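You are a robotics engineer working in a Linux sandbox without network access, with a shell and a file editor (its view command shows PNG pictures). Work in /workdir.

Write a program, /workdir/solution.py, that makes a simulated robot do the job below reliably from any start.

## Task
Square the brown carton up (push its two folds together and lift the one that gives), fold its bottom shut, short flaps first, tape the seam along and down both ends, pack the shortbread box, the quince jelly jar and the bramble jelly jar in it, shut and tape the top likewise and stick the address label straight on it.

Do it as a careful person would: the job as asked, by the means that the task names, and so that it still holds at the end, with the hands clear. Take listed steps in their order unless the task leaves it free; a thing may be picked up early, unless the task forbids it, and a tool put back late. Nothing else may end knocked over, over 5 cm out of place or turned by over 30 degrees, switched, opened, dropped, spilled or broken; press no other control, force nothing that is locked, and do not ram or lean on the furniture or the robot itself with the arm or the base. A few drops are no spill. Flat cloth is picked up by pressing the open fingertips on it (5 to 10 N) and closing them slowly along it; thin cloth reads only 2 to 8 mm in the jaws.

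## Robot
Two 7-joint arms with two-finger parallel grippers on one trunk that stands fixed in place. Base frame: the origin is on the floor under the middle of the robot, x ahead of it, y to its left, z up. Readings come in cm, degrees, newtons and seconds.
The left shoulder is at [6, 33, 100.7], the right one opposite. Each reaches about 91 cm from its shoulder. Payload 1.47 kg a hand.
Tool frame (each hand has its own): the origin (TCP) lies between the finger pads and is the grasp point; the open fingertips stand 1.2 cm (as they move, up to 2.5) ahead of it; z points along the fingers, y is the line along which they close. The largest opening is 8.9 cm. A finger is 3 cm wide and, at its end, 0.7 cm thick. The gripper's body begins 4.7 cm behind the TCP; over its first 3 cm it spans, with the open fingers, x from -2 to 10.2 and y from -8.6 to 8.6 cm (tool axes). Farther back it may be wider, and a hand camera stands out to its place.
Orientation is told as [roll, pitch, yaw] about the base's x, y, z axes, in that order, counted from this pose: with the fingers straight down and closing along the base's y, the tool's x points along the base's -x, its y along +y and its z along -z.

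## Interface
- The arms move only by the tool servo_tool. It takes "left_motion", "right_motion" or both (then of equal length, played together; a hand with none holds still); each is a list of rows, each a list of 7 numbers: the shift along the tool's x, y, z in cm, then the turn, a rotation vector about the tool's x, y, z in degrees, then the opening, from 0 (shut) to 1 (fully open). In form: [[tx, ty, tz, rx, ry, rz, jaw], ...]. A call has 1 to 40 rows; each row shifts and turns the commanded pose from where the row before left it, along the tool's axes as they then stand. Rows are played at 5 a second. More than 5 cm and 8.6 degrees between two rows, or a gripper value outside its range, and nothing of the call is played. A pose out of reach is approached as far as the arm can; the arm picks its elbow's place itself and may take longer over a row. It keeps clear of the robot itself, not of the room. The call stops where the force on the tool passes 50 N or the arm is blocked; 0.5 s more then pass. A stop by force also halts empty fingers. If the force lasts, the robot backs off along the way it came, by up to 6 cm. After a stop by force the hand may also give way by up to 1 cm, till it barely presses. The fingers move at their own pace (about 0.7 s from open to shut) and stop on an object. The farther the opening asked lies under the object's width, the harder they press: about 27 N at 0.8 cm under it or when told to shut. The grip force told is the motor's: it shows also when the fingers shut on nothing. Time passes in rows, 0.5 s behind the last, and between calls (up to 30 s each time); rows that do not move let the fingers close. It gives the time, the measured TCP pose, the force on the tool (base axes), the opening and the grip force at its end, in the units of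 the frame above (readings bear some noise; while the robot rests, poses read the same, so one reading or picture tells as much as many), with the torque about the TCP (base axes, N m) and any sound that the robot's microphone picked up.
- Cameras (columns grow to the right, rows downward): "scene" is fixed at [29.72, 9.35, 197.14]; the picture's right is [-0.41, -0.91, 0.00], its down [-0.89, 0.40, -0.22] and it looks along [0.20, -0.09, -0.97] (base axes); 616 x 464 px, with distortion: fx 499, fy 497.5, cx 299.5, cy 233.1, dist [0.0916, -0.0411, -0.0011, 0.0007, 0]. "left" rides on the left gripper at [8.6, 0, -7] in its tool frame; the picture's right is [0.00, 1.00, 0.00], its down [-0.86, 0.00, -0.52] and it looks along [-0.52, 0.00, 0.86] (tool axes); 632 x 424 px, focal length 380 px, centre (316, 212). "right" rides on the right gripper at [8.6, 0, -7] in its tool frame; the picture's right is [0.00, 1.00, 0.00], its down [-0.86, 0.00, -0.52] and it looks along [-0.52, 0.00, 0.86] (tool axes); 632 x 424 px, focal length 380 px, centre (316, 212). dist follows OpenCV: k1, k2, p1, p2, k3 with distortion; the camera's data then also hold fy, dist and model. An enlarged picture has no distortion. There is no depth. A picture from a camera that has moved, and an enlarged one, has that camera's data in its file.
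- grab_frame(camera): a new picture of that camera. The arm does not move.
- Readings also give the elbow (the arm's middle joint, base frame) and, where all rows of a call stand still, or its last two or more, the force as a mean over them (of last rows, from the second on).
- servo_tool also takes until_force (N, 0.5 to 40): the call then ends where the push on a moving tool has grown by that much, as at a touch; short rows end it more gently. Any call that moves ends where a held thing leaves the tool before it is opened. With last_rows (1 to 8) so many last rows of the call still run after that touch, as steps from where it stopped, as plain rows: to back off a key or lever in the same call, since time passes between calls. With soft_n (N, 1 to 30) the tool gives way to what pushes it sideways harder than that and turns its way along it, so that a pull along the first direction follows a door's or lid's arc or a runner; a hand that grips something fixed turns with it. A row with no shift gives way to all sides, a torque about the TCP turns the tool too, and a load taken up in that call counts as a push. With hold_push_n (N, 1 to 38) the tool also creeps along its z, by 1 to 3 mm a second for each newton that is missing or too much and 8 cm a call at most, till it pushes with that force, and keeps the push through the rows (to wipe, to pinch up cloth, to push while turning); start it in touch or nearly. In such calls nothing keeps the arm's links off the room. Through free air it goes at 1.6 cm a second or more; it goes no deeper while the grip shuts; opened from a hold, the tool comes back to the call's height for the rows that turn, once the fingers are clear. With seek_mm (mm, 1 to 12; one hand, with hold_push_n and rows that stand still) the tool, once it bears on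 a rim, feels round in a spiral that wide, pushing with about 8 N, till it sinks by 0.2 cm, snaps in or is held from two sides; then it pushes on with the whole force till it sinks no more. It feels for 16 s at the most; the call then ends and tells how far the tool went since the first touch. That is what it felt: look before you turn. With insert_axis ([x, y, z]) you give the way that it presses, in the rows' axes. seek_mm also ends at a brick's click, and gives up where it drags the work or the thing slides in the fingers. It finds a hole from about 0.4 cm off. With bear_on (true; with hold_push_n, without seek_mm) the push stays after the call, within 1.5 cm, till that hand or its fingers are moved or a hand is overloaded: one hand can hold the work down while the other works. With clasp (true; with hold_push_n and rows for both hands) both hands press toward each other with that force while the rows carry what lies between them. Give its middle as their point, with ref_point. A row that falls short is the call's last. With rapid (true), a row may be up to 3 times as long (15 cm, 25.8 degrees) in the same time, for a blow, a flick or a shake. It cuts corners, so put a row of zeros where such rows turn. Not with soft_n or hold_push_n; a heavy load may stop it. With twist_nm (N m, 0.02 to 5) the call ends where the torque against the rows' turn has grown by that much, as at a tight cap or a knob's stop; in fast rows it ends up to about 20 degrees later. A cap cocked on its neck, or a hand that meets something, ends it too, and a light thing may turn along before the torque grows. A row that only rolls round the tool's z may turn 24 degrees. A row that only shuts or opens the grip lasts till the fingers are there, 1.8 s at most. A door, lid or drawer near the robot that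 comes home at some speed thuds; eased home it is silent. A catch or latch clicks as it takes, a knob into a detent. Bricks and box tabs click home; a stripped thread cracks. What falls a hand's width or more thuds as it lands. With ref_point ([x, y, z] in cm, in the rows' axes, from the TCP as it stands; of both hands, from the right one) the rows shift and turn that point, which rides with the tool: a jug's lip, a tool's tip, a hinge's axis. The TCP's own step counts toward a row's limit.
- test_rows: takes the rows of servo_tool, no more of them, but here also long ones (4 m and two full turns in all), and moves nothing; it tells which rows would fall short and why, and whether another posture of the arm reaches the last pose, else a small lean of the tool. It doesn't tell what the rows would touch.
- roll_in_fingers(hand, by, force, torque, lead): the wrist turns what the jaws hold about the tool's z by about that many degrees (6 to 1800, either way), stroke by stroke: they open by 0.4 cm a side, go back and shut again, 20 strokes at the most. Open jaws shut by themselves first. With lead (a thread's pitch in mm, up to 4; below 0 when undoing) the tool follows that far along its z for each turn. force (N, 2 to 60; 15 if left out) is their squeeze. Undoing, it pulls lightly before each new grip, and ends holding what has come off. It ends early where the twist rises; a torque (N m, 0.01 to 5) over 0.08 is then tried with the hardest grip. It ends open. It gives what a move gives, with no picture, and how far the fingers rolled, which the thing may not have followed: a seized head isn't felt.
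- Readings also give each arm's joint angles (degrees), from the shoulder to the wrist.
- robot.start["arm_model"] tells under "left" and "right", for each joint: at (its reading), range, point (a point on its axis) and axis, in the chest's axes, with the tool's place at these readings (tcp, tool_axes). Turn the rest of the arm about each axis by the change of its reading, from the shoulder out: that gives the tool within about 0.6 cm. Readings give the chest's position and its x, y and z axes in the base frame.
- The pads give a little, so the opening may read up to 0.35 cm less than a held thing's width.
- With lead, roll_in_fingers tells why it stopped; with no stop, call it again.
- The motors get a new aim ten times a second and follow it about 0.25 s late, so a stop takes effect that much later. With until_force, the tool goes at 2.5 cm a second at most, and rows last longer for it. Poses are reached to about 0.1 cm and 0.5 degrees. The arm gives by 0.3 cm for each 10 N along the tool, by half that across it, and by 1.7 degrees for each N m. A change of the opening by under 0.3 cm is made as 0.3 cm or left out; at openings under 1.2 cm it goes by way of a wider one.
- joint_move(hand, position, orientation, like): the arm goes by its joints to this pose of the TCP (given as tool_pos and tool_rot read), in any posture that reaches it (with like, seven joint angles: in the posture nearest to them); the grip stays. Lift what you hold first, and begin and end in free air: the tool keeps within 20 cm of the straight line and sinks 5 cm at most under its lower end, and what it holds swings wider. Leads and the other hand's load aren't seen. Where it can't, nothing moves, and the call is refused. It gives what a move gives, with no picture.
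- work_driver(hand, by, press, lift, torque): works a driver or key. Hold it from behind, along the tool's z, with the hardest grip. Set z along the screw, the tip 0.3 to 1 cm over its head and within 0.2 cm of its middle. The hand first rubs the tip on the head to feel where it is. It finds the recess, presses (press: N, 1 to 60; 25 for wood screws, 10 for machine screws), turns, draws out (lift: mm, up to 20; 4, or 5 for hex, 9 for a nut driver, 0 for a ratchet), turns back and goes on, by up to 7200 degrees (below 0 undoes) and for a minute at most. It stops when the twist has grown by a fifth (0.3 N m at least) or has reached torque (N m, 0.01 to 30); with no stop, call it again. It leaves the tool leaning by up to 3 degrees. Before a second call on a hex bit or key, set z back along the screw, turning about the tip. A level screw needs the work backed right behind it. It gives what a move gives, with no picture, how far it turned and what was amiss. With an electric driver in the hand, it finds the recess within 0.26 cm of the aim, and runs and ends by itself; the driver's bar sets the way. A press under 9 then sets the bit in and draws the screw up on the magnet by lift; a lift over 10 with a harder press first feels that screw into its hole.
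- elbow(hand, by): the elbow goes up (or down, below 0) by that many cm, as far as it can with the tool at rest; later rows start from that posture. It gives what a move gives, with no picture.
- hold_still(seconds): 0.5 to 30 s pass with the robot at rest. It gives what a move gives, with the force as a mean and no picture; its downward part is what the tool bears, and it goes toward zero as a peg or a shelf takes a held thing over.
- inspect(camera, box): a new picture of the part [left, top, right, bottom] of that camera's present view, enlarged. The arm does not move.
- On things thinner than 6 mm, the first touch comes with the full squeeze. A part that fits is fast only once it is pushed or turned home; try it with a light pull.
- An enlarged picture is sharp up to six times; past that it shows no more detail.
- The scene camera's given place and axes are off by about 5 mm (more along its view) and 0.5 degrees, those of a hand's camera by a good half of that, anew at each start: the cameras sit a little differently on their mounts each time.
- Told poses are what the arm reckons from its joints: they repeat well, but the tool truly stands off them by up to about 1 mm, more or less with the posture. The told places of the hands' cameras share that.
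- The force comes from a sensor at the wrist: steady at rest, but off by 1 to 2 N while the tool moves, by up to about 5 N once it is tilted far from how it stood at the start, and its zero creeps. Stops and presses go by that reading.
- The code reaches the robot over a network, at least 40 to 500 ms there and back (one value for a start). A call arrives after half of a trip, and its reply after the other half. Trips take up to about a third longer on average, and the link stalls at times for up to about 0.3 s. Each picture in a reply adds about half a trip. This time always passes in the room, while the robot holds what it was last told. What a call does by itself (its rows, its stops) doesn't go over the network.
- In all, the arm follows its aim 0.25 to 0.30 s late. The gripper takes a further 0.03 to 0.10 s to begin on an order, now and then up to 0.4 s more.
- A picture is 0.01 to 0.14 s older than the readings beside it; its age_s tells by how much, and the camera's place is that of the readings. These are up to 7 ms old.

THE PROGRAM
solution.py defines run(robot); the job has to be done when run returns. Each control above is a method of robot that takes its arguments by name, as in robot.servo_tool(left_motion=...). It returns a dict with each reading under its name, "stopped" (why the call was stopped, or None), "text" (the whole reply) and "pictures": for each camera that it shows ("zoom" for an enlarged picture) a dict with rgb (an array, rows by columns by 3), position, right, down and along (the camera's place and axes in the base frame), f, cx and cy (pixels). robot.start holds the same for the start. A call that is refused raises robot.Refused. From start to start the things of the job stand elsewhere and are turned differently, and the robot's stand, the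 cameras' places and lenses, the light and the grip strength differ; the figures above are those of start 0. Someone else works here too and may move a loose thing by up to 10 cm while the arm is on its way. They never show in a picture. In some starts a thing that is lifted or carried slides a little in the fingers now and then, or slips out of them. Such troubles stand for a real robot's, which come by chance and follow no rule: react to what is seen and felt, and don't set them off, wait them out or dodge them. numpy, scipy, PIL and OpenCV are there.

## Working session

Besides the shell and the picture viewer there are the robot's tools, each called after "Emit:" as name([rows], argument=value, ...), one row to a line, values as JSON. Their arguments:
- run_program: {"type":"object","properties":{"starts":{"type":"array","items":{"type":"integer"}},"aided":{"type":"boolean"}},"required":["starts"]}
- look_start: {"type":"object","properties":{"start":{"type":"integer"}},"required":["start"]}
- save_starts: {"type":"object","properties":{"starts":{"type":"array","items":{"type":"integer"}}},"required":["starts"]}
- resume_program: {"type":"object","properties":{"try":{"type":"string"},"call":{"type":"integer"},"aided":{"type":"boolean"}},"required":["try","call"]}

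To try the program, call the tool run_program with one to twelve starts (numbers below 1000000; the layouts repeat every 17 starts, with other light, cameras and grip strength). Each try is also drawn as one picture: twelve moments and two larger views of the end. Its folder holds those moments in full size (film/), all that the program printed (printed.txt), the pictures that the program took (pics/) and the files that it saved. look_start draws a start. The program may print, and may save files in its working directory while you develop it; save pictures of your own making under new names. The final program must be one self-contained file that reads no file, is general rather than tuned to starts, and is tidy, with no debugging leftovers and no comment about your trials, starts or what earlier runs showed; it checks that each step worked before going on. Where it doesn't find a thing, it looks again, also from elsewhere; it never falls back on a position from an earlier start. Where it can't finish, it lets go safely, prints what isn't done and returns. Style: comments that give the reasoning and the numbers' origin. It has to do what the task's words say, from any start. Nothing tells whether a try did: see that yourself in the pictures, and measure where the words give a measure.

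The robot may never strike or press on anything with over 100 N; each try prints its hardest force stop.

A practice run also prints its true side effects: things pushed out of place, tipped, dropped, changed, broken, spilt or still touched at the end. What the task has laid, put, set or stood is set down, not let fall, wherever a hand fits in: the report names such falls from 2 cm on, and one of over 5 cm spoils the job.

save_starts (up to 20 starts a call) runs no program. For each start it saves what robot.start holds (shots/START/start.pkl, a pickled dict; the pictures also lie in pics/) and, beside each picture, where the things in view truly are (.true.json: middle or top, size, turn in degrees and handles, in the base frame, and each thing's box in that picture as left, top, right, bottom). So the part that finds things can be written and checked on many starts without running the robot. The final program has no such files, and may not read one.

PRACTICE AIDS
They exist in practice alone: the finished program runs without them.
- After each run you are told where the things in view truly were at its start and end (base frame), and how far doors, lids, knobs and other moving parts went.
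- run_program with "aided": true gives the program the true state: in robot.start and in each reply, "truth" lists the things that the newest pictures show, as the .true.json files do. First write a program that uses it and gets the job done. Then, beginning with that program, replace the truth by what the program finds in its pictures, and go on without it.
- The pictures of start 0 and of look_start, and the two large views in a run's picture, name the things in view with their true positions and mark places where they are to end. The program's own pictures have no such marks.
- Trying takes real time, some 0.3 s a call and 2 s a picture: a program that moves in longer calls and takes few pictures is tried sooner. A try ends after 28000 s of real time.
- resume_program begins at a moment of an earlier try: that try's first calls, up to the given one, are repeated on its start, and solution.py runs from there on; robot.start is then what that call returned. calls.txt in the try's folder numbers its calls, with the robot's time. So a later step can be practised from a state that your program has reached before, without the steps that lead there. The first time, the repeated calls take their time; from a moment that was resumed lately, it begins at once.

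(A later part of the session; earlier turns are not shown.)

Emit:
run_program(starts=[120,117,127,128,129,130,131,132,133,134,135,136])

```text
start 120: the program ran to its end; ended at 1454 s after 631 calls; force stops 0; side effects: none; picture: runs/105_start120/film.png
truly, at the start (base frame, cm): brown carton middle [61.6, 18.0, 74.2], turned -82.0 degrees; shortbread box middle [65.6, 47.2, 76.2], turned 8.0 degrees; brown carton inside top [57.7, 17.4, 80.3], turned -82.0 degrees; quince jelly jar middle [61.3, 36.7, 77.0], turned 139.0 degrees; bramble jelly jar middle [77.8, 28.8, 77.0], turned 150.0 degrees; address label middle [61.9, -36.2, 81.5], turned -78.0 degrees; brown carton back bottom flap middle [55.7, 5.0, 75.0], turned to 0.0 degrees (shut 90.0, open 0.0); brown carton back wall middle [63.2, 6.1, 75.0], turned to 178.0 degrees (shut 90.0, open 0.0); brown carton left bottom flap middle [53.8, 21.4, 74.8], turned to 0.0 degrees (shut 90.0, open 0.0); brown carton left wall middle [60.9, 22.4, 74.8], turned to 2.0 degrees (shut 90.0, open 0.0); brown carton front bottom flap middle [54.0, 16.9, 74.2], turned to 0.0 degrees (shut 90.0, open 0.0); red tape gun middle [71.9, -18.8, 76.9], turned 5.0 degrees; brown carton back top flap middle [70.8, 7.1, 75.0], turned to 0.0 degrees (shut 90.0, open 0.0); brown carton left top flap middle [68.1, 23.4, 74.8], turned to 0.0 degrees (shut 90.0, open 0.0); label stand middle [64.5, -35.6, 77.7], turned -78.0 degrees; brown carton front top flap middle [69.1, 19.0, 74.2], turned to 0.0 degrees (shut 90.0, open 0.0)
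truly, at the end (base frame, cm): brown carton middle [67.8, 9.8, 78.7], turned -89.0 degrees; address label middle [58.7, 9.5, 83.5], turned 1.0 degrees; brown carton left top flap middle [61.6, 17.4, 82.9], turned to 89.7 degrees (shut 90.0, open 0.0); brown carton left wall middle [61.5, 20.4, 78.7], turned to 89.7 degrees (shut 90.0, open 0.0); label stand middle [64.5, -35.6, 77.7], turned -78.0 degrees; brown carton back top flap middle [58.5, 9.7, 83.3], turned to 90.1 degrees (shut 90.0, open 0.0); brown carton front top flap middle [64.8, 9.8, 83.3], turned to 90.1 degrees (shut 90.0, open 0.0); brown carton back wall middle [55.5, 9.6, 78.7], turned to 90.3 degrees (shut 90.0, open 0.0); red tape gun middle [71.6, -17.5, 76.9], turned 6.0 degrees; brown carton right top flap middle [61.7, 2.1, 82.9], turned to 89.7 degrees (shut 90.0, open 0.0); brown carton right wall middle [61.7, -0.9, 78.7], turned to 89.7 degrees (shut 90.0, open 0.0)
truly, parts that move: brown carton back bottom flap turns from 90 (shut) to 0 (open) degrees: 0 at the start, 0 to 91.5 on the way, 90 at the end; brown carton back wall turns from 90 (shut) to 0 (open) degrees: 178 at the start, 45 to 178 on the way, 90.3 at the end; brown carton left bottom flap turns from 90 (shut) to 0 (open) degrees: 0 at the start, 0 to 114.3 on the way, 89.6 at the end; brown carton left wall turns from 90 (shut) to 0 (open) degrees: 2 at the start, 2 to 135 on the way, 89.7 at the end; brown carton front bottom flap turns from 90 (shut) to 0 (open) degrees: 0 at the start, 0 to 90.5 on the way, 90 at the end; brown carton back top flap turns from 90 (shut) to 0 (open) degrees: 0 at the start, -0.6 to 90.4 on the way, 90.1 at the end; brown carton left top flap turns from 90 (shut) to 0 (open) degrees: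 0 at the start, -3.7 to 114.3 on the way, 89.7 at the end; brown carton front top flap turns from 90 (shut) to 0 (open) degrees: 0 at the start, 0 to 91.9 on the way, 90.1 at the end
The carton is packed, taped and labelled.

start 117: the program ran to its end; ended at 1502 s after 707 calls; force stops 0; side effects: none; picture: runs/105_start117/film.png
truly, at the start (base frame, cm): shortbread box middle [74.0, 40.6, 76.2], turned 155.0 degrees; brown carton inside top [65.7, 22.0, 80.3], turned -120.0 degrees; quince jelly jar middle [59.2, 42.4, 77.0], turned -111.0 degrees; bramble jelly jar middle [63.5, 53.9, 77.0], turned 61.0 degrees; address label middle [73.9, -29.9, 81.5], turned -111.0 degrees; brown carton right bottom flap middle [54.6, 9.3, 74.4], turned to -0.0 degrees (shut 90.0, open 0.0); brown carton right wall middle [60.9, 5.7, 74.4], turned to 2.0 degrees (shut 90.0, open 0.0); brown carton back bottom flap middle [56.5, 13.4, 75.0], turned to 0.0 degrees (shut 90.0, open 0.0); brown carton right top flap middle [67.2, 2.1, 74.4], turned to -0.0 degrees (shut 90.0, open 0.0); brown carton back wall middle [63.2, 9.6, 75.0], turned to 178.0 degrees (shut 90.0, open 0.0); brown carton back top flap middle [69.8, 5.8, 75.0], turned to 0.0 degrees (shut 90.0, open 0.0); red tape gun middle [71.9, -13.8, 76.9], turned 5.0 degrees; brown carton left bottom flap middle [65.1, 27.5, 74.8], turned to 0.0 degrees (shut 90.0, open 0.0); brown carton front bottom flap middle [62.5, 23.8, 74.2], turned to 0.0 degrees (shut 90.0, open 0.0)
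truly, at the end (base frame, cm): brown carton middle [67.9, 14.8, 78.7], turned -90.0 degrees; address label middle [58.9, 15.0, 83.5], turned -1.0 degrees; brown carton left top flap middle [61.7, 22.4, 82.9], turned to 89.8 degrees (shut 90.0, open 0.0); brown carton back top flap middle [58.6, 14.8, 83.3], turned to 90.2 degrees (shut 90.0, open 0.0); brown carton left wall middle [61.7, 25.5, 78.7], turned to 89.7 degrees (shut 90.0, open 0.0); brown carton front top flap middle [64.8, 14.8, 83.3], turned to 90.2 degrees (shut 90.0, open 0.0); brown carton back wall middle [55.5, 14.8, 78.7], turned to 90.3 degrees (shut 90.0, open 0.0); brown carton right top flap middle [61.7, 7.2, 82.9], turned to 89.8 degrees (shut 90.0, open 0.0); label stand middle [76.4, -30.9, 77.7], turned -111.0 degrees; brown carton right wall middle [61.7, 4.1, 78.7], turned to 89.7 degrees (shut 90.0, open 0.0); red tape gun middle [72.3, -13.8, 76.9], turned 4.0 degrees
truly, parts that move: brown carton right bottom flap turns from 90 (shut) to 0 (open) degrees: -0 at the start, -0 to 113.5 on the way, 89.6 at the end; brown carton right wall turns from 90 (shut) to 0 (open) degrees: 2 at the start, 2 to 90 on the way, 89.7 at the end; brown carton back bottom flap turns from 90 (shut) to 0 (open) degrees: 0 at the start, 0 to 91.8 on the way, 90 at the end; brown carton right top flap turns from 90 (shut) to 0 (open) degrees: -0 at the start, -1.1 to 114.1 on the way, 89.8 at the end; brown carton back wall turns from 90 (shut) to 0 (open) degrees: 178 at the start, 45 to 178 on the way, 90.3 at the end; brown carton back top flap turns from 90 (shut) to 0 (open) degrees: 0 at the start, -3.6 to 90.5 on the way, 90.2 at the end; brown carton left bottom flap turns from 90 (shut)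 to 0 (open) degrees: 0 at the start, 0 to 114.9 on the way, 89.6 at the end; brown carton front bottom flap turns from 90 (shut) to 0 (open) degrees: 0 at the start, 0 to 90.5 on the way, 90 at the end
The carton is packed, taped and labelled.

start 127: the program ran to its end; ended at 1357 s after 644 calls; force stops 0; side effects: none; picture: runs/105_start127/film.png
truly, at the start (base frame, cm): brown carton middle [61.6, 8.4, 74.2], turned -78.0 degrees; shortbread box middle [76.1, 34.0, 76.2], turned -95.0 degrees; brown carton inside top [57.7, 7.6, 80.3], turned -78.0 degrees; quince jelly jar middle [65.2, 43.5, 77.0], turned 23.0 degrees; bramble jelly jar middle [59.6, 25.1, 77.0], turned 85.0 degrees; address label middle [60.8, -39.8, 81.5], turned -83.0 degrees; brown carton back bottom flap middle [56.7, -4.9, 75.0], turned to 0.0 degrees (shut 90.0, open 0.0); brown carton back wall middle [64.1, -3.3, 75.0], turned to 178.0 degrees (shut 90.0, open 0.0); brown carton front bottom flap middle [54.1, 6.8, 74.2], turned to 0.0 degrees (shut 90.0, open 0.0); brown carton left bottom flap middle [53.5, 11.3, 74.8], turned to 0.0 degrees (shut 90.0, open 0.0); red tape gun middle [71.9, -23.8, 76.9], turned 5.0 degrees; brown carton back top flap middle [71.6, -1.6, 75.0], turned to 0.0 degrees (shut 90.0, open 0.0); label stand middle [63.5, -39.4, 77.7], turned -83.0 degrees; brown carton left wall middle [60.6, 12.8, 74.8], turned to 2.0 degrees (shut 90.0, open 0.0)
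truly, at the end (base frame, cm): brown carton middle [67.9, 4.6, 78.7], turned -90.0 degrees; address label middle [58.6, 4.5, 83.5], turned 0.0 degrees; brown carton left top flap middle [61.7, 12.2, 82.9], turned to 89.7 degrees (shut 90.0, open 0.0); label stand middle [63.5, -39.4, 77.7], turned -83.0 degrees; brown carton left wall middle [61.7, 15.3, 78.7], turned to 89.7 degrees (shut 90.0, open 0.0); brown carton back top flap middle [58.6, 4.6, 83.3], turned to 90.1 degrees (shut 90.0, open 0.0); red tape gun middle [71.2, -22.7, 76.9], turned 5.0 degrees; brown carton front top flap middle [64.8, 4.6, 83.3], turned to 90.1 degrees (shut 90.0, open 0.0); brown carton right top flap middle [61.7, -3.0, 82.9], turned to 89.7 degrees (shut 90.0, open 0.0); brown carton right wall middle [61.7, -6.1, 78.7], turned to 89.7 degrees (shut 90.0, open 0.0); brown carton back wall middle [55.5, 4.6, 78.7], turned to 90.3 degrees (shut 90.0, open 0.0)
truly, parts that move: brown carton back bottom flap turns from 90 (shut) to 0 (open) degrees: 0 at the start, 0 to 91.3 on the way, 90 at the end; brown carton back wall turns from 90 (shut) to 0 (open) degrees: 178 at the start, 45 to 178 on the way, 90.3 at the end; brown carton front bottom flap turns from 90 (shut) to 0 (open) degrees: 0 at the start, 0 to 90.5 on the way, 90 at the end; brown carton left bottom flap turns from 90 (shut) to 0 (open) degrees: 0 at the start, 0 to 114.2 on the way, 89.6 at the end; brown carton back top flap turns from 90 (shut) to 0 (open) degrees: 0 at the start, -4.2 to 90.5 on the way, 90.1 at the end; brown carton left wall turns from 90 (shut) to 0 (open) degrees: 2 at the start, 2 to 135 on the way, 89.7 at the end; brown carton left top flap turns from 90 (shut) to 0 (open) degrees: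 0 at the start, -2.5 to 114.2 on the way, 89.7 at the end; brown carton front top flap turns from 90 (shut) to 0 (open) degrees: 0 at the start, -0.1 to 91.8 on the way, 90.1 at the end
The carton is packed, taped and labelled.

start 128: the program ran to its end; ended at 1604 s after 636 calls; force stops 0; side effects: none; picture: runs/105_start128/film.png
truly, at the start (base frame, cm): brown carton middle [63.1, 8.6, 74.2], turned -84.0 degrees; shortbread box middle [75.5, 30.1, 76.2], turned -141.0 degrees; brown carton inside top [59.2, 8.2, 80.3], turned -84.0 degrees; quince jelly jar middle [63.8, 24.5, 77.0], turned -90.0 degrees; bramble jelly jar middle [60.6, 37.9, 77.0], turned -154.0 degrees; address label middle [65.4, -40.3, 81.5], turned -126.0 degrees; brown carton back bottom flap middle [56.8, -4.1, 75.0], turned to 0.0 degrees (shut 90.0, open 0.0); brown carton back wall middle [64.4, -3.3, 75.0], turned to 178.0 degrees (shut 90.0, open 0.0); brown carton front bottom flap middle [55.5, 7.8, 74.2], turned to 0.0 degrees (shut 90.0, open 0.0); brown carton left bottom flap middle [55.5, 12.4, 74.8], turned to 0.0 degrees (shut 90.0, open 0.0); brown carton back top flap middle [72.0, -2.5, 75.0], turned to 0.0 degrees (shut 90.0, open 0.0); red tape gun middle [71.9, -23.8, 76.9], turned 5.0 degrees; brown carton left wall middle [62.7, 13.1, 74.8], turned to 2.0 degrees (shut 90.0, open 0.0); brown carton front top flap middle [70.7, 9.4, 74.2], turned to 0.0 degrees (shut 90.0, open 0.0); brown carton left top flap middle [69.9, 13.8, 74.8], turned to 0.0 degrees (shut 90.0, open 0.0); label stand middle [67.6, -41.9, 77.7], turned -126.0 degrees
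truly, at the end (base frame, cm): brown carton middle [67.8, 4.8, 78.7], turned -90.0 degrees; address label middle [58.6, 4.6, 83.5], turned 0.0 degrees; brown carton left top flap middle [61.6, 12.4, 82.9], turned to 89.7 degrees (shut 90.0, open 0.0); brown carton left wall middle [61.6, 15.5, 78.7], turned to 89.6 degrees (shut 90.0, open 0.0); label stand middle [67.6, -41.9, 77.7], turned -126.0 degrees; brown carton back top flap middle [58.5, 4.8, 83.3], turned to 90.1 degrees (shut 90.0, open 0.0); red tape gun middle [72.0, -23.7, 76.9], turned 5.0 degrees; brown carton front top flap middle [64.7, 4.8, 83.3], turned to 90.1 degrees (shut 90.0, open 0.0); brown carton right top flap middle [61.5, -2.8, 82.9], turned to 89.7 degrees (shut 90.0, open 0.0); brown carton right wall middle [61.5, -5.9, 78.7], turned to 89.6 degrees (shut 90.0, open 0.0); brown carton back wall middle [55.4, 4.8, 78.7], turned to 90.4 degrees (shut 90.0, open 0.0)
truly, parts that move: brown carton back bottom flap turns from 90 (shut) to 0 (open) degrees: 0 at the start, 0 to 91.5 on the way, 90 at the end; brown carton back wall turns from 90 (shut) to 0 (open) degrees: 178 at the start, 45 to 178 on the way, 90.4 at the end; brown carton front bottom flap turns from 90 (shut) to 0 (open) degrees: 0 at the start, 0 to 90.5 on the way, 90 at the end; brown carton left bottom flap turns from 90 (shut) to 0 (open) degrees: 0 at the start, 0 to 113.9 on the way, 89.6 at the end; brown carton back top flap turns from 90 (shut) to 0 (open) degrees: 0 at the start, -2.5 to 90.5 on the way, 90.1 at the end; brown carton left wall turns from 90 (shut) to 0 (open) degrees: 2 at the start, 2 to 135 on the way, 89.6 at the end; brown carton front top flap turns from 90 (shut) to 0 (open) degrees: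 0 at the start, 0 to 91.8 on the way, 90.1 at the end; brown carton left top flap turns from 90 (shut) to 0 (open) degrees: 0 at the start, -2.8 to 114.6 on the way, 89.7 at the end
The carton is packed, taped and labelled.

start 129: the program ran to its end; ended at 1407 s after 631 calls; force stops 0; side effects: none; picture: runs/105_start129/film.png
truly, at the start (base frame, cm): brown carton middle [69.6, 13.1, 74.2], turned -93.0 degrees; shortbread box middle [74.4, 40.1, 76.2], turned 44.0 degrees; brown carton inside top [65.7, 13.2, 80.3], turned -93.0 degrees; quince jelly jar middle [71.7, 29.5, 77.0], turned 78.0 degrees; bramble jelly jar middle [59.6, 46.8, 77.0], turned 139.0 degrees; address label middle [72.6, -37.1, 81.5], turned -77.0 degrees; brown carton left bottom flap middle [62.6, 17.9, 74.8], turned to 0.0 degrees (shut 90.0, open 0.0); brown carton right bottom flap middle [61.6, -3.1, 74.4], turned to -0.0 degrees (shut 90.0, open 0.0); brown carton back bottom flap middle [61.4, 1.4, 75.0], turned to 0.0 degrees (shut 90.0, open 0.0); brown carton front bottom flap middle [62.0, 13.4, 74.2], turned to 0.0 degrees (shut 90.0, open 0.0); brown carton left wall middle [69.8, 17.6, 74.8], turned to 2.0 degrees (shut 90.0, open 0.0); brown carton back wall middle [69.1, 1.1, 75.0], turned to 178.0 degrees (shut 90.0, open 0.0)
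truly, at the end (base frame, cm): brown carton middle [67.9, 9.6, 78.7], turned -90.0 degrees; address label middle [58.6, 9.2, 83.5], turned 0.0 degrees; brown carton left top flap middle [61.7, 17.2, 82.9], turned to 89.7 degrees (shut 90.0, open 0.0); brown carton left wall middle [61.7, 20.3, 78.7], turned to 89.7 degrees (shut 90.0, open 0.0); brown carton back top flap middle [58.6, 9.6, 83.3], turned to 90.1 degrees (shut 90.0, open 0.0); brown carton front top flap middle [64.8, 9.6, 83.3], turned to 90.1 degrees (shut 90.0, open 0.0); brown carton back wall middle [55.5, 9.6, 78.7], turned to 90.3 degrees (shut 90.0, open 0.0); label stand middle [75.2, -36.5, 77.7], turned -77.0 degrees; red tape gun middle [72.0, -18.7, 76.9], turned 5.0 degrees; brown carton right top flap middle [61.7, 2.0, 82.9], turned to 89.7 degrees (shut 90.0, open 0.0); brown carton right wall middle [61.6, -1.1, 78.7], turned to 89.7 degrees (shut 90.0, open 0.0)
truly, parts that move: brown carton left bottom flap turns from 90 (shut) to 0 (open) degrees: 0 at the start, 0 to 114.6 on the way, 89.6 at the end; brown carton right bottom flap turns from 90 (shut) to 0 (open) degrees: -0 at the start, -0 to 113.9 on the way, 89.6 at the end; brown carton back bottom flap turns from 90 (shut) to 0 (open) degrees: 0 at the start, 0 to 91.6 on the way, 90 at the end; brown carton front bottom flap turns from 90 (shut) to 0 (open) degrees: 0 at the start, 0 to 90.5 on the way, 90 at the end; brown carton left wall turns from 90 (shut) to 0 (open) degrees: 2 at the start, 2 to 135 on the way, 89.7 at the end; brown carton back wall turns from 90 (shut) to 0 (open) degrees: 178 at the start, 45 to 178 on the way, 90.3 at the end; brown carton left top flap turns from 90 (shut) to 0 (open)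 degrees: 0 at the start, -3.3 to 114.3 on the way, 89.7 at the end; brown carton front top flap turns from 90 (shut) to 0 (open) degrees: 0 at the start, -0.4 to 90.8 on the way, 90.1 at the end
The carton is packed, taped and labelled.

start 130: the program ran to its end; ended at 1574 s after 642 calls; force stops 0; side effects: none; picture: runs/105_start130/film.png
truly, at the start (base frame, cm): brown carton middle [63.3, 10.5, 74.2], turned -78.0 degrees; shortbread box middle [75.7, 28.1, 76.2], turned -73.0 degrees; brown carton inside top [59.4, 9.7, 80.3], turned -78.0 degrees; quince jelly jar middle [62.1, 31.0, 77.0], turned -106.0 degrees; bramble jelly jar middle [61.1, 40.5, 77.0], turned 42.0 degrees; address label middle [59.4, -41.9, 81.5], turned -114.0 degrees; brown carton back bottom flap middle [58.3, -2.8, 75.0], turned to 0.0 degrees (shut 90.0, open 0.0); brown carton front bottom flap middle [55.8, 8.9, 74.2], turned to 0.0 degrees (shut 90.0, open 0.0); brown carton back wall middle [65.7, -1.3, 75.0], turned to 178.0 degrees (shut 90.0, open 0.0); brown carton left bottom flap middle [55.3, 13.4, 74.8], turned to 0.0 degrees (shut 90.0, open 0.0); brown carton left wall middle [62.4, 14.9, 74.8], turned to 2.0 degrees (shut 90.0, open 0.0); brown carton back top flap middle [73.2, 0.3, 75.0], turned to 0.0 degrees (shut 90.0, open 0.0); red tape gun middle [71.9, -23.8, 76.9], turned 5.0 degrees; brown carton front top flap middle [70.8, 12.0, 74.2], turned to 0.0 degrees (shut 90.0, open 0.0); brown carton left top flap middle [69.5, 16.4, 74.8], turned to 0.0 degrees (shut 90.0, open 0.0)
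truly, at the end (base frame, cm): brown carton middle [67.9, 4.6, 78.7], turned -90.0 degrees; address label middle [58.7, 4.7, 83.5], turned -1.0 degrees; brown carton left top flap middle [61.7, 12.2, 82.9], turned to 89.7 degrees (shut 90.0, open 0.0); brown carton left wall middle [61.7, 15.2, 78.7], turned to 89.7 degrees (shut 90.0, open 0.0); label stand middle [61.9, -43.0, 77.7], turned -114.0 degrees; brown carton back top flap middle [58.6, 4.5, 83.3], turned to 90.1 degrees (shut 90.0, open 0.0); red tape gun middle [71.5, -22.9, 76.9], turned 5.0 degrees; brown carton front top flap middle [64.9, 4.6, 83.3], turned to 90.1 degrees (shut 90.0, open 0.0); brown carton right top flap middle [61.8, -3.1, 82.9], turned to 89.7 degrees (shut 90.0, open 0.0); brown carton right wall middle [61.8, -6.1, 78.7], turned to 89.7 degrees (shut 90.0, open 0.0); brown carton back wall middle [55.6, 4.5, 78.7], turned to 90.3 degrees (shut 90.0, open 0.0)
truly, parts that move: brown carton back bottom flap turns from 90 (shut) to 0 (open) degrees: 0 at the start, 0 to 91.4 on the way, 90 at the end; brown carton front bottom flap turns from 90 (shut) to 0 (open) degrees: 0 at the start, 0 to 90.5 on the way, 90 at the end; brown carton back wall turns from 90 (shut) to 0 (open) degrees: 178 at the start, 45 to 178 on the way, 90.3 at the end; brown carton left bottom flap turns from 90 (shut) to 0 (open) degrees: 0 at the start, 0 to 114.2 on the way, 89.6 at the end; brown carton left wall turns from 90 (shut) to 0 (open) degrees: 2 at the start, 2 to 135 on the way, 89.7 at the end; brown carton back top flap turns from 90 (shut) to 0 (open) degrees: 0 at the start, -1.8 to 90.5 on the way, 90.1 at the end; brown carton front top flap turns from 90 (shut) to 0 (open)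 degrees: 0 at the start, 0 to 91.9 on the way, 90.1 at the end; brown carton left top flap turns from 90 (shut) to 0 (open) degrees: 0 at the start, -2.4 to 113.7 on the way, 89.7 at the end
The carton is packed, taped and labelled.

start 131: the program ran to its end; ended at 1481 s after 644 calls; force stops 0; side effects: none; picture: runs/105_start131/film.png
truly, at the start (base frame, cm): shortbread box middle [80.2, 31.0, 76.2], turned -96.0 degrees; brown carton inside top [59.1, 5.7, 80.3], turned -93.0 degrees; quince jelly jar middle [64.6, 27.2, 77.0], turned -2.0 degrees; bramble jelly jar middle [59.7, 41.1, 77.0], turned 84.0 degrees; address label middle [76.6, -40.1, 81.5], turned -84.0 degrees; brown carton back bottom flap middle [54.7, -6.1, 75.0], turned to 0.0 degrees (shut 90.0, open 0.0); brown carton back wall middle [62.3, -6.5, 75.0], turned to 178.0 degrees (shut 90.0, open 0.0); brown carton front bottom flap middle [55.4, 5.9, 74.2], turned to 0.0 degrees (shut 90.0, open 0.0); brown carton left bottom flap middle [56.1, 10.4, 74.8], turned to 0.0 degrees (shut 90.0, open 0.0); brown carton back top flap middle [70.0, -7.0, 75.0], turned to 0.0 degrees (shut 90.0, open 0.0); brown carton left wall middle [63.3, 10.0, 74.8], turned to 2.0 degrees (shut 90.0, open 0.0); brown carton front top flap middle [70.7, 5.0, 74.2], turned to 0.0 degrees (shut 90.0, open 0.0); red tape gun middle [71.9, -23.8, 76.9], turned 5.0 degrees; brown carton left top flap middle [70.6, 9.5, 74.8], turned to 0.0 degrees (shut 90.0, open 0.0)
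truly, at the end (base frame, cm): brown carton middle [67.9, 4.7, 78.7], turned -90.0 degrees; address label middle [58.8, 4.6, 83.5], turned 0.0 degrees; brown carton left top flap middle [61.7, 12.4, 82.9], turned to 89.7 degrees (shut 90.0, open 0.0); brown carton left wall middle [61.7, 15.4, 78.7], turned to 89.8 degrees (shut 90.0, open 0.0); brown carton back top flap middle [58.6, 4.7, 83.3], turned to 90.1 degrees (shut 90.0, open 0.0); red tape gun middle [71.2, -22.5, 76.9], turned 5.0 degrees; brown carton front top flap middle [64.8, 4.7, 83.3], turned to 90.1 degrees (shut 90.0, open 0.0); brown carton right top flap middle [61.7, -2.9, 82.9], turned to 89.7 degrees (shut 90.0, open 0.0); brown carton right wall middle [61.7, -5.9, 78.7], turned to 89.8 degrees (shut 90.0, open 0.0); brown carton back wall middle [55.5, 4.7, 78.7], turned to 90.2 degrees (shut 90.0, open 0.0); label stand middle [79.2, -39.8, 77.7], turned -84.0 degrees
truly, parts that move: brown carton back bottom flap turns from 90 (shut) to 0 (open) degrees: 0 at the start, 0 to 91.3 on the way, 90 at the end; brown carton back wall turns from 90 (shut) to 0 (open) degrees: 178 at the start, 45 to 178 on the way, 90.2 at the end; brown carton front bottom flap turns from 90 (shut) to 0 (open) degrees: 0 at the start, 0 to 90.5 on the way, 90 at the end; brown carton left bottom flap turns from 90 (shut) to 0 (open) degrees: 0 at the start, 0 to 114.4 on the way, 89.6 at the end; brown carton back top flap turns from 90 (shut) to 0 (open) degrees: 0 at the start, -7.3 to 90.5 on the way, 90.1 at the end; brown carton left wall turns from 90 (shut) to 0 (open) degrees: 2 at the start, 2 to 135 on the way, 89.8 at the end; brown carton front top flap turns from 90 (shut) to 0 (open) degrees: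 0 at the start, -0.1 to 92 on the way, 90.1 at the end; brown carton left top flap turns from 90 (shut) to 0 (open) degrees: 0 at the start, -2.5 to 114.3 on the way, 89.7 at the end
The carton is packed, taped and labelled.

start 132: the program ran to its end; ended at 1559 s after 651 calls; force stops 0; side effects: none; picture: runs/105_start132/film.png
truly, at the start (base frame, cm): brown carton middle [69.0, 15.5, 74.2], turned -103.0 degrees; shortbread box middle [78.0, 35.6, 76.2], turned 115.0 degrees; brown carton inside top [65.2, 16.4, 80.3], turned -103.0 degrees; quince jelly jar middle [63.5, 36.3, 77.0], turned 1.0 degrees; bramble jelly jar middle [57.3, 51.8, 77.0], turned -129.0 degrees; address label middle [61.2, -36.4, 81.5], turned -59.0 degrees; brown carton back bottom flap middle [58.9, 5.6, 75.0], turned to 0.0 degrees (shut 90.0, open 0.0); brown carton back wall middle [66.4, 3.9, 75.0], turned to 178.0 degrees (shut 90.0, open 0.0); brown carton front bottom flap middle [61.6, 17.2, 74.2], turned to 0.0 degrees (shut 90.0, open 0.0); brown carton back top flap middle [73.8, 2.2, 75.0], turned to 0.0 degrees (shut 90.0, open 0.0); brown carton left bottom flap middle [63.0, 21.6, 74.8], turned to 0.0 degrees (shut 90.0, open 0.0); red tape gun middle [71.9, -18.8, 76.9], turned 5.0 degrees; brown carton left wall middle [70.0, 19.9, 74.8], turned to 2.0 degrees (shut 90.0, open 0.0); brown carton front top flap middle [76.5, 13.8, 74.2], turned to 0.0 degrees (shut 90.0, open 0.0); label stand middle [63.5, -35.0, 77.7], turned -59.0 degrees
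truly, at the end (base frame, cm): brown carton middle [67.8, 9.9, 78.7], turned -90.0 degrees; address label middle [58.7, 9.4, 83.5], turned 0.0 degrees; brown carton left top flap middle [61.7, 17.5, 82.9], turned to 89.7 degrees (shut 90.0, open 0.0); brown carton left wall middle [61.7, 20.6, 78.7], turned to 89.5 degrees (shut 90.0, open 0.0); label stand middle [63.5, -35.0, 77.7], turned -59.0 degrees; brown carton back top flap middle [58.5, 9.9, 83.3], turned to 90.1 degrees (shut 90.0, open 0.0); brown carton front top flap middle [64.8, 9.9, 83.3], turned to 90.1 degrees (shut 90.0, open 0.0); brown carton back wall middle [55.5, 9.9, 78.7], turned to 90.5 degrees (shut 90.0, open 0.0); red tape gun middle [72.1, -18.7, 76.9], turned 4.0 degrees; brown carton right top flap middle [61.6, 2.3, 82.9], turned to 89.7 degrees (shut 90.0, open 0.0); brown carton right wall middle [61.6, -0.8, 78.7], turned to 89.5 degrees (shut 90.0, open 0.0)
truly, parts that move: brown carton back bottom flap turns from 90 (shut) to 0 (open) degrees: 0 at the start, 0 to 91.9 on the way, 90 at the end; brown carton back wall turns from 90 (shut) to 0 (open) degrees: 178 at the start, 45 to 178 on the way, 90.5 at the end; brown carton front bottom flap turns from 90 (shut) to 0 (open) degrees: 0 at the start, 0 to 90.5 on the way, 90 at the end; brown carton back top flap turns from 90 (shut) to 0 (open) degrees: 0 at the start, -6.2 to 90.4 on the way, 90.1 at the end; brown carton left bottom flap turns from 90 (shut) to 0 (open) degrees: 0 at the start, 0 to 113.8 on the way, 89.6 at the end; brown carton left wall turns from 90 (shut) to 0 (open) degrees: 2 at the start, 2 to 135 on the way, 89.5 at the end; brown carton front top flap turns from 90 (shut) to 0 (open) degrees: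 0 at the start, 0 to 91.8 on the way, 90.1 at the end; brown carton left top flap turns from 90 (shut) to 0 (open) degrees: 0 at the start, -3.1 to 114.4 on the way, 89.7 at the end
The carton is packed, taped and labelled.

start 133: the program ran to its end; ended at 1422 s after 643 calls; force stops 0; side effects: none; picture: runs/105_start133/film.png
truly, at the start (base frame, cm): brown carton middle [62.9, -3.2, 74.2], turned -96.0 degrees; shortbread box middle [78.1, 17.1, 76.2], turned 78.0 degrees; brown carton inside top [59.0, -2.8, 80.3], turned -96.0 degrees; quince jelly jar middle [58.7, 18.5, 77.0], turned -88.0 degrees; bramble jelly jar middle [56.5, 30.4, 77.0], turned 97.0 degrees; address label middle [73.0, -49.1, 81.5], turned -88.0 degrees; brown carton back bottom flap middle [54.0, -14.3, 75.0], turned to 0.0 degrees (shut 90.0, open 0.0); brown carton front bottom flap middle [55.3, -2.3, 74.2], turned to 0.0 degrees (shut 90.0, open 0.0); brown carton back wall middle [61.6, -15.1, 75.0], turned to 178.0 degrees (shut 90.0, open 0.0); brown carton left bottom flap middle [56.2, 2.1, 74.8], turned to 0.0 degrees (shut 90.0, open 0.0); brown carton left wall middle [63.4, 1.3, 74.8], turned to 2.0 degrees (shut 90.0, open 0.0); brown carton back top flap middle [69.2, -16.0, 75.0], turned to 0.0 degrees (shut 90.0, open 0.0); brown carton front top flap middle [70.5, -4.0, 74.2], turned to 0.0 degrees (shut 90.0, open 0.0); brown carton left top flap middle [70.6, 0.5, 74.8], turned to 0.0 degrees (shut 90.0, open 0.0)
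truly, at the end (base frame, cm): brown carton middle [68.1, -5.0, 78.7], turned -90.0 degrees; address label middle [58.9, -5.3, 83.5], turned 0.0 degrees; brown carton right top flap middle [61.8, -12.6, 82.9], turned to 89.7 degrees (shut 90.0, open 0.0); brown carton right wall middle [61.8, -15.7, 78.7], turned to 89.7 degrees (shut 90.0, open 0.0); brown carton back top flap middle [58.8, -5.0, 83.3], turned to 90.1 degrees (shut 90.0, open 0.0); red tape gun middle [72.0, -33.9, 76.9], turned 6.0 degrees; brown carton front top flap middle [65.0, -5.0, 83.3], turned to 90.1 degrees (shut 90.0, open 0.0); brown carton left top flap middle [61.9, 2.6, 82.9], turned to 89.7 degrees (shut 90.0, open 0.0); brown carton back wall middle [55.7, -5.0, 78.7], turned to 90.3 degrees (shut 90.0, open 0.0); brown carton left wall middle [61.9, 5.7, 78.7], turned to 89.7 degrees (shut 90.0, open 0.0); label stand middle [75.7, -49.1, 77.7], turned -88.0 degrees
truly, parts that move: brown carton back bottom flap turns from 90 (shut) to 0 (open) degrees: 0 at the start, 0 to 91.8 on the way, 90 at the end; brown carton front bottom flap turns from 90 (shut) to 0 (open) degrees: 0 at the start, 0 to 90.5 on the way, 90 at the end; brown carton back wall turns from 90 (shut) to 0 (open) degrees: 178 at the start, 45 to 178 on the way, 90.3 at the end; brown carton left bottom flap turns from 90 (shut) to 0 (open) degrees: 0 at the start, 0 to 113.8 on the way, 89.6 at the end; brown carton left wall turns from 90 (shut) to 0 (open) degrees: 2 at the start, 2 to 135 on the way, 89.7 at the end; brown carton back top flap turns from 90 (shut) to 0 (open) degrees: 0 at the start, -4.6 to 90.5 on the way, 90.1 at the end; brown carton front top flap turns from 90 (shut) to 0 (open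) degrees: 0 at the start, -0.8 to 91.9 on the way, 90.1 at the end; brown carton left top flap turns from 90 (shut) to 0 (open) degrees: 0 at the start, -3 to 113.8 on the way, 89.7 at the end
The carton is packed, taped and labelled.

start 134: the program ran to its end; ended at 1474 s after 640 calls; force stops 0; side effects: none; picture: runs/105_start134/film.png
truly, at the start (base frame, cm): brown carton middle [69.1, 20.0, 74.2], turned -120.0 degrees; shortbread box middle [74.0, 40.6, 76.2], turned 155.0 degrees; brown carton inside top [65.7, 22.0, 80.3], turned -120.0 degrees; quince jelly jar middle [59.2, 42.4, 77.0], turned -111.0 degrees; bramble jelly jar middle [63.5, 53.9, 77.0], turned 61.0 degrees; address label middle [73.9, -29.9, 81.5], turned -111.0 degrees; brown carton right bottom flap middle [54.6, 9.3, 74.4], turned to -0.0 degrees (shut 90.0, open 0.0); brown carton back bottom flap middle [56.5, 13.4, 75.0], turned to 0.0 degrees (shut 90.0, open 0.0); brown carton right wall middle [60.9, 5.7, 74.4], turned to 2.0 degrees (shut 90.0, open 0.0); brown carton back wall middle [63.2, 9.6, 75.0], turned to 178.0 degrees (shut 90.0, open 0.0); brown carton right top flap middle [67.2, 2.1, 74.4], turned to -0.0 degrees (shut 90.0, open 0.0); brown carton back top flap middle [69.8, 5.8, 75.0], turned to 0.0 degrees (shut 90.0, open 0.0); brown carton left bottom flap middle [65.1, 27.5, 74.8], turned to 0.0 degrees (shut 90.0, open 0.0); brown carton front bottom flap middle [62.5, 23.8, 74.2], turned to 0.0 degrees (shut 90.0, open 0.0); red tape gun middle [71.9, -13.8, 76.9], turned 5.0 degrees
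truly, at the end (base frame, cm): brown carton middle [67.8, 15.0, 78.7], turned -90.0 degrees; address label middle [58.7, 14.4, 83.5], turned 0.0 degrees; brown carton left top flap middle [61.6, 22.6, 82.9], turned to 89.7 degrees (shut 90.0, open 0.0); brown carton back top flap middle [58.5, 15.0, 83.3], turned to 90.1 degrees (shut 90.0, open 0.0); brown carton left wall middle [61.6, 25.7, 78.7], turned to 89.7 degrees (shut 90.0, open 0.0); brown carton front top flap middle [64.7, 15.0, 83.3], turned to 90.1 degrees (shut 90.0, open 0.0); brown carton back wall middle [55.4, 15.0, 78.7], turned to 90.3 degrees (shut 90.0, open 0.0); brown carton right top flap middle [61.6, 7.4, 82.9], turned to 89.7 degrees (shut 90.0, open 0.0); label stand middle [76.4, -30.9, 77.7], turned -111.0 degrees; brown carton right wall middle [61.6, 4.3, 78.7], turned to 89.7 degrees (shut 90.0, open 0.0); red tape gun middle [72.1, -13.5, 76.9], turned 6.0 degrees
truly, parts that move: brown carton right bottom flap turns from 90 (shut) to 0 (open) degrees: -0 at the start, -0 to 113.3 on the way, 89.6 at the end; brown carton back bottom flap turns from 90 (shut) to 0 (open) degrees: 0 at the start, 0 to 91.3 on the way, 90 at the end; brown carton right wall turns from 90 (shut) to 0 (open) degrees: 2 at the start, 2 to 90.1 on the way, 89.7 at the end; brown carton back wall turns from 90 (shut) to 0 (open) degrees: 178 at the start, 45 to 178 on the way, 90.3 at the end; brown carton right top flap turns from 90 (shut) to 0 (open) degrees: -0 at the start, -1.6 to 113.4 on the way, 89.7 at the end; brown carton back top flap turns from 90 (shut) to 0 (open) degrees: 0 at the start, -2.5 to 90.5 on the way, 90.1 at the end; brown carton left bottom flap turns from 90 (shut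) to 0 (open) degrees: 0 at the start, 0 to 114.3 on the way, 89.6 at the end; brown carton front bottom flap turns from 90 (shut) to 0 (open) degrees: 0 at the start, 0 to 90.5 on the way, 90 at the end
The carton is packed, taped and labelled.

start 135: the program ran to its end; ended at 1413 s after 658 calls; force stops 0; side effects: none; picture: runs/105_start135/film.png
truly, at the start (base frame, cm): shortbread box middle [64.9, 14.6, 76.2], turned -12.0 degrees; brown carton inside top [60.5, -12.8, 80.3], turned -119.0 degrees; quince jelly jar middle [68.5, 5.4, 77.0], turned -150.0 degrees; bramble jelly jar middle [69.6, 27.0, 77.0], turned -109.0 degrees; address label middle [59.7, -60.7, 81.5], turned -87.0 degrees; brown carton back bottom flap middle [51.5, -21.4, 75.0], turned to 0.0 degrees (shut 90.0, open 0.0); brown carton back wall middle [58.1, -25.2, 75.0], turned to 178.0 degrees (shut 90.0, open 0.0); brown carton front bottom flap middle [57.3, -11.0, 74.2], turned to 0.0 degrees (shut 90.0, open 0.0); brown carton back top flap middle [64.7, -28.9, 75.0], turned to 0.0 degrees (shut 90.0, open 0.0); brown carton left bottom flap middle [59.9, -7.2, 74.8], turned to 0.0 degrees (shut 90.0, open 0.0); brown carton left wall middle [66.2, -10.8, 74.8], turned to 2.0 degrees (shut 90.0, open 0.0); brown carton front top flap middle [70.6, -18.5, 74.2], turned to 0.0 degrees (shut 90.0, open 0.0)
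truly, at the end (base frame, cm): brown carton middle [67.9, -5.0, 78.7], turned -90.0 degrees; address label middle [58.7, -5.3, 83.5], turned -1.0 degrees; brown carton right top flap middle [61.6, -12.6, 82.9], turned to 89.7 degrees (shut 90.0, open 0.0); brown carton right wall middle [61.6, -15.7, 78.7], turned to 89.7 degrees (shut 90.0, open 0.0); brown carton back top flap middle [58.6, -5.0, 83.3], turned to 90.1 degrees (shut 90.0, open 0.0); brown carton front top flap middle [64.8, -5.0, 83.3], turned to 90.1 degrees (shut 90.0, open 0.0); red tape gun middle [72.0, -43.7, 76.9], turned 5.0 degrees; brown carton left top flap middle [61.7, 2.6, 82.9], turned to 89.7 degrees (shut 90.0, open 0.0); brown carton back wall middle [55.5, -5.0, 78.7], turned to 90.3 degrees (shut 90.0, open 0.0); brown carton left wall middle [61.7, 5.7, 78.7], turned to 89.7 degrees (shut 90.0, open 0.0); label stand middle [62.4, -60.6, 77.7], turned -87.0 degrees
truly, parts that move: brown carton back bottom flap turns from 90 (shut) to 0 (open) degrees: 0 at the start, 0 to 91.3 on the way, 90 at the end; brown carton back wall turns from 90 (shut) to 0 (open) degrees: 178 at the start, 45 to 178 on the way, 90.3 at the end; brown carton front bottom flap turns from 90 (shut) to 0 (open) degrees: 0 at the start, 0 to 90.5 on the way, 90 at the end; brown carton back top flap turns from 90 (shut) to 0 (open) degrees: 0 at the start, -6.3 to 90.4 on the way, 90.1 at the end; brown carton left bottom flap turns from 90 (shut) to 0 (open) degrees: 0 at the start, 0 to 113.6 on the way, 89.6 at the end; brown carton left wall turns from 90 (shut) to 0 (open) degrees: 2 at the start, 2 to 135 on the way, 89.7 at the end; brown carton front top flap turns from 90 (shut) to 0 (open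) degrees: 0 at the start, -0.3 to 91.9 on the way, 90.1 at the end; brown carton left top flap turns from 90 (shut) to 0 (open) degrees: 0 at the start, -2.7 to 113.5 on the way, 89.7 at the end
The carton is packed, taped and labelled.

start 136: the program ran to its end; ended at 1377 s after 632 calls; force stops 0; side effects: none; picture: runs/105_start136/film.png
truly, at the start (base frame, cm): brown carton middle [69.4, 10.8, 74.2], turned -93.0 degrees; shortbread box middle [64.6, 41.2, 76.2], turned -163.0 degrees; brown carton inside top [65.5, 11.0, 80.3], turned -93.0 degrees; quince jelly jar middle [55.6, 31.9, 77.0], turned -65.0 degrees; bramble jelly jar middle [71.6, 27.9, 77.0], turned -4.0 degrees; address label middle [62.9, -43.2, 81.5], turned -75.0 degrees; brown carton right bottom flap middle [61.4, -5.4, 74.4], turned to -0.0 degrees (shut 90.0, open 0.0); brown carton back bottom flap middle [61.3, -0.9, 75.0], turned to 0.0 degrees (shut 90.0, open 0.0); brown carton left bottom flap middle [62.4, 15.6, 74.8], turned to 0.0 degrees (shut 90.0, open 0.0)
truly, at the end (base frame, cm): brown carton middle [67.8, 5.0, 78.7], turned -90.0 degrees; address label middle [58.6, 4.5, 83.5], turned 0.0 degrees; brown carton left top flap middle [61.6, 12.6, 82.9], turned to 89.7 degrees (shut 90.0, open 0.0); brown carton left wall middle [61.6, 15.7, 78.7], turned to 89.7 degrees (shut 90.0, open 0.0); label stand middle [65.5, -42.5, 77.7], turned -75.0 degrees; brown carton back top flap middle [58.5, 5.0, 83.3], turned to 90.1 degrees (shut 90.0, open 0.0); red tape gun middle [71.9, -23.6, 76.9], turned 5.0 degrees; brown carton front top flap middle [64.7, 5.0, 83.3], turned to 90.1 degrees (shut 90.0, open 0.0); brown carton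 right top flap middle [61.6, -2.6, 82.9], turned to 89.8 degrees (shut 90.0, open 0.0); brown carton right wall middle [61.6, -5.7, 78.7], turned to 89.7 degrees (shut 90.0, open 0.0); brown carton back wall middle [55.4, 5.0, 78.7], turned to 90.3 degrees (shut 90.0, open 0.0)
truly, parts that move: brown carton right bottom flap turns from 90 (shut) to 0 (open) degrees: -0 at the start, -0 to 114 on the way, 89.6 at the end; brown carton back bottom flap turns from 90 (shut) to 0 (open) degrees: 0 at the start, 0 to 91.4 on the way, 90 at the end; brown carton left bottom flap turns from 90 (shut) to 0 (open) degrees: 0 at the start, 0 to 114.4 on the way, 89.6 at the end; brown carton left wall turns from 90 (shut) to 0 (open) degrees: 2 at the start, 2 to 135 on the way, 89.7 at the end; brown carton front bottom flap turns from 90 (shut) to 0 (open) degrees: 0 at the start, 0 to 90.5 on the way, 90 at the end; brown carton left top flap turns from 90 (shut) to 0 (open) degrees: 0 at the start, -2.7 to 113.8 on the way, 89.7 at the end; brown carton front top flap turns from 90 (shut) to 0 (open) degrees: 0 at the start, -0.1 to 91.8 on the way, 90.1 at the end; brown carton right wall turns from 90 (shut) to 0 (open) degrees: 2 at the start, 2 to 90 on the way, 89.7 at the end
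The carton is packed, taped and labelled.
```

```bash
cd /workdir; src/sm 105
```

```text
117 (L15) 707 calls {'park': 2, 'place_flat': 1} | s0@23 the fingers missed the quince jelly jar [take:1070]; s3@233 out of reach; s3 snap; s6@480 the right hand lost what it held [note:511]; s6@513 the tape gun is out of its lane [find_gun:1429]; s6@564 out of reach; s6 snap
120 (L1) 631 calls {'park': 2, 'place_flat': 1} | s3@215 out of reach; s3 snap; s6@491 out of reach; s6 snap
127 (L8) 644 calls {'park': 4, 'place_flat': 1} | s3@229 out of reach; s3 snap; s6@504 out of reach; s6 snap
128 (L9) 636 calls {'park': 2, 'place_flat': 1} | s3@215 out of reach; s3 snap; s6@498 out of reach; s6 snap
129 (L10) 631 calls {'park': 2, 'place_flat': 1} | s3@213 out of reach; s3 snap; s6@493 out of reach; s6 snap
130 (L11) 642 calls {'park': 4, 'place_flat': 1} | s3@213 out of reach; s3 snap; s6@502 out of reach; s6 snap
131 (L12) 644 calls {'park': 4, 'place_flat': 1} | s3@231 out of reach; s3 snap; s6@504 out of reach; s6 snap
132 (L13) 651 calls {'park': 4, 'place_flat': 1} | s3@233 out of reach; s3 snap; s6@511 out of reach; s6 snap
133 (L14) 643 calls {'park': 4} | s3@214 out of reach; s3 snap; s6@496 out of reach; s6 snap
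134 (L15) 640 calls {'park': 2, 'place_flat': 1} | s3@216 out of reach; s3 snap; s6@498 out of reach; s6 snap
135 (L16) 658 calls {'park': 4, 'place_flat': 1} | s3@228 out of reach; s3 snap; s6@513 out of reach; s6 snap
136 (L0) 632 calls {'park': 2, 'place_flat': 1} | s3@212 out of reach; s3 snap; s6@492 out of reach; s6 snap
```

```bash
cd /workdir; wc -l src/p*.py solution.py; cat src/mk; ls runs | tail -15
```

```text
    80 src/p0_head.py
   324 src/p1_see.py
   222 src/p2_move.py
  1290 src/p3_job.py
  2001 solution.py
  3917 total
#!/usr/bin/env python3
"""mk [final] | mk [last=N] [from=RUNDIR:N] [extra.py]"""
import sys, os, glob, py_compile
os.chdir('/workdir/src')
s = ''.join(open(f).read() for f in sorted(glob.glob('p[0-9]_*.py')))
if 'final' not in sys.argv:
    cfg = ''; extra = ''
    for a in sys.argv[1:]:
        if a.startswith('last='): cfg += f'LAST = {a[5:]}\n'
        elif a.startswith('from='):
            *d, n = a[5:].split(':'); d = glob.glob('/workdir/runs/' + ('_start'.join(d) if len(d) > 1 else d[0] + '*'))[0]; st = open(f'{d}/state{n}.txt').read()
            cfg += f'FIRST = {n}\nSTATE = {st}\n'; print(os.path.basename(d), 'call', eval(st)[1])
        else: extra += open(a).read()
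    s += open('dbg.py').read().replace('#CONFIG\n', cfg) + extra
open('/workdir/solution.py', 'w').write(s); py_compile.compile('/workdir/solution.py', doraise=True)
102_start27
103_start27
104_start27
105_start117
105_start120
105_start127
105_start128
105_start129
105_start130
105_start131
105_start132
105_start133
105_start134
105_start135
105_start136
```

```bash
cd /workdir; cat src/p0_head.py
```

```text
"""Makes up the flat carton, packs it, tapes it and labels it.

Lengths are in cm, angles in degrees and forces in newtons, in the base frame.
The file has four parts: geometry, seeing, moving, and the steps of the job.
"""
import contextlib
import math
import re
from collections import namedtuple

import cv2
import numpy as np
from scipy.spatial.transform import Rotation

# ---------------------------------------------------------------- geometry

X, Y, UP = np.eye(3)
HANDS = ("left", "right")
SHOULDER = {"left": np.array([6, 33, 100.7]), "right": np.array([6, -33, 100.7])}
FINGERS_DOWN = np.diag([-1.0, 1.0, -1.0])  # the tool's axes at roll, pitch and yaw 0

# The carton, measured on it. Its creases lie in the board's inner face.
LENGTH, WIDTH, BOARD, FLAP = 21.0, 12.0, 0.35, 6.1
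LONG_WALL, SHORT_WALL = 9.1, 8.4  # the short flaps are creased one board lower at each end
OPEN_END = LONG_WALL / 2 + FLAP  # from the walls' middle to the rim of open flaps
SHUT_END = LONG_WALL / 2 + BOARD  # and to the outside of shut ones
SIDE = WIDTH / 2 + BOARD
END = LENGTH / 2 + BOARD


class Failed(Exception):
    """A step did not work and cannot be made good."""


def vec(*values):
    return np.array(values, float)


def unit(v):
    return np.asarray(v, float) / np.linalg.norm(v)


def sind(angle):
    return math.sin(math.radians(angle))


def cosd(angle):
    return math.cos(math.radians(angle))


def wrap(angle, period=360):
    return (angle + period / 2) % period - period / 2


def heading(yaw):
    return vec(cosd(yaw), sind(yaw), 0)


def bearing(v):
    return math.degrees(math.atan2(v[1], v[0]))


def flat_distance(a, b):
    return math.hypot(a[0] - b[0], a[1] - b[1])


def turn(axis, angle):
    return cv2.Rodrigues(unit(axis) * math.radians(angle))[0]


def rpy(roll, pitch, yaw):
    return Rotation.from_euler("xyz", [roll, pitch, yaw], degrees=True).as_matrix() @ FINGERS_DOWN


def frame(z, x):
    """Axes with the given z, and x as near to the given one as can be."""
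    z = unit(z)
    x = unit(x - z * np.dot(x, z))
    return np.column_stack([x, np.cross(z, x), z])
```

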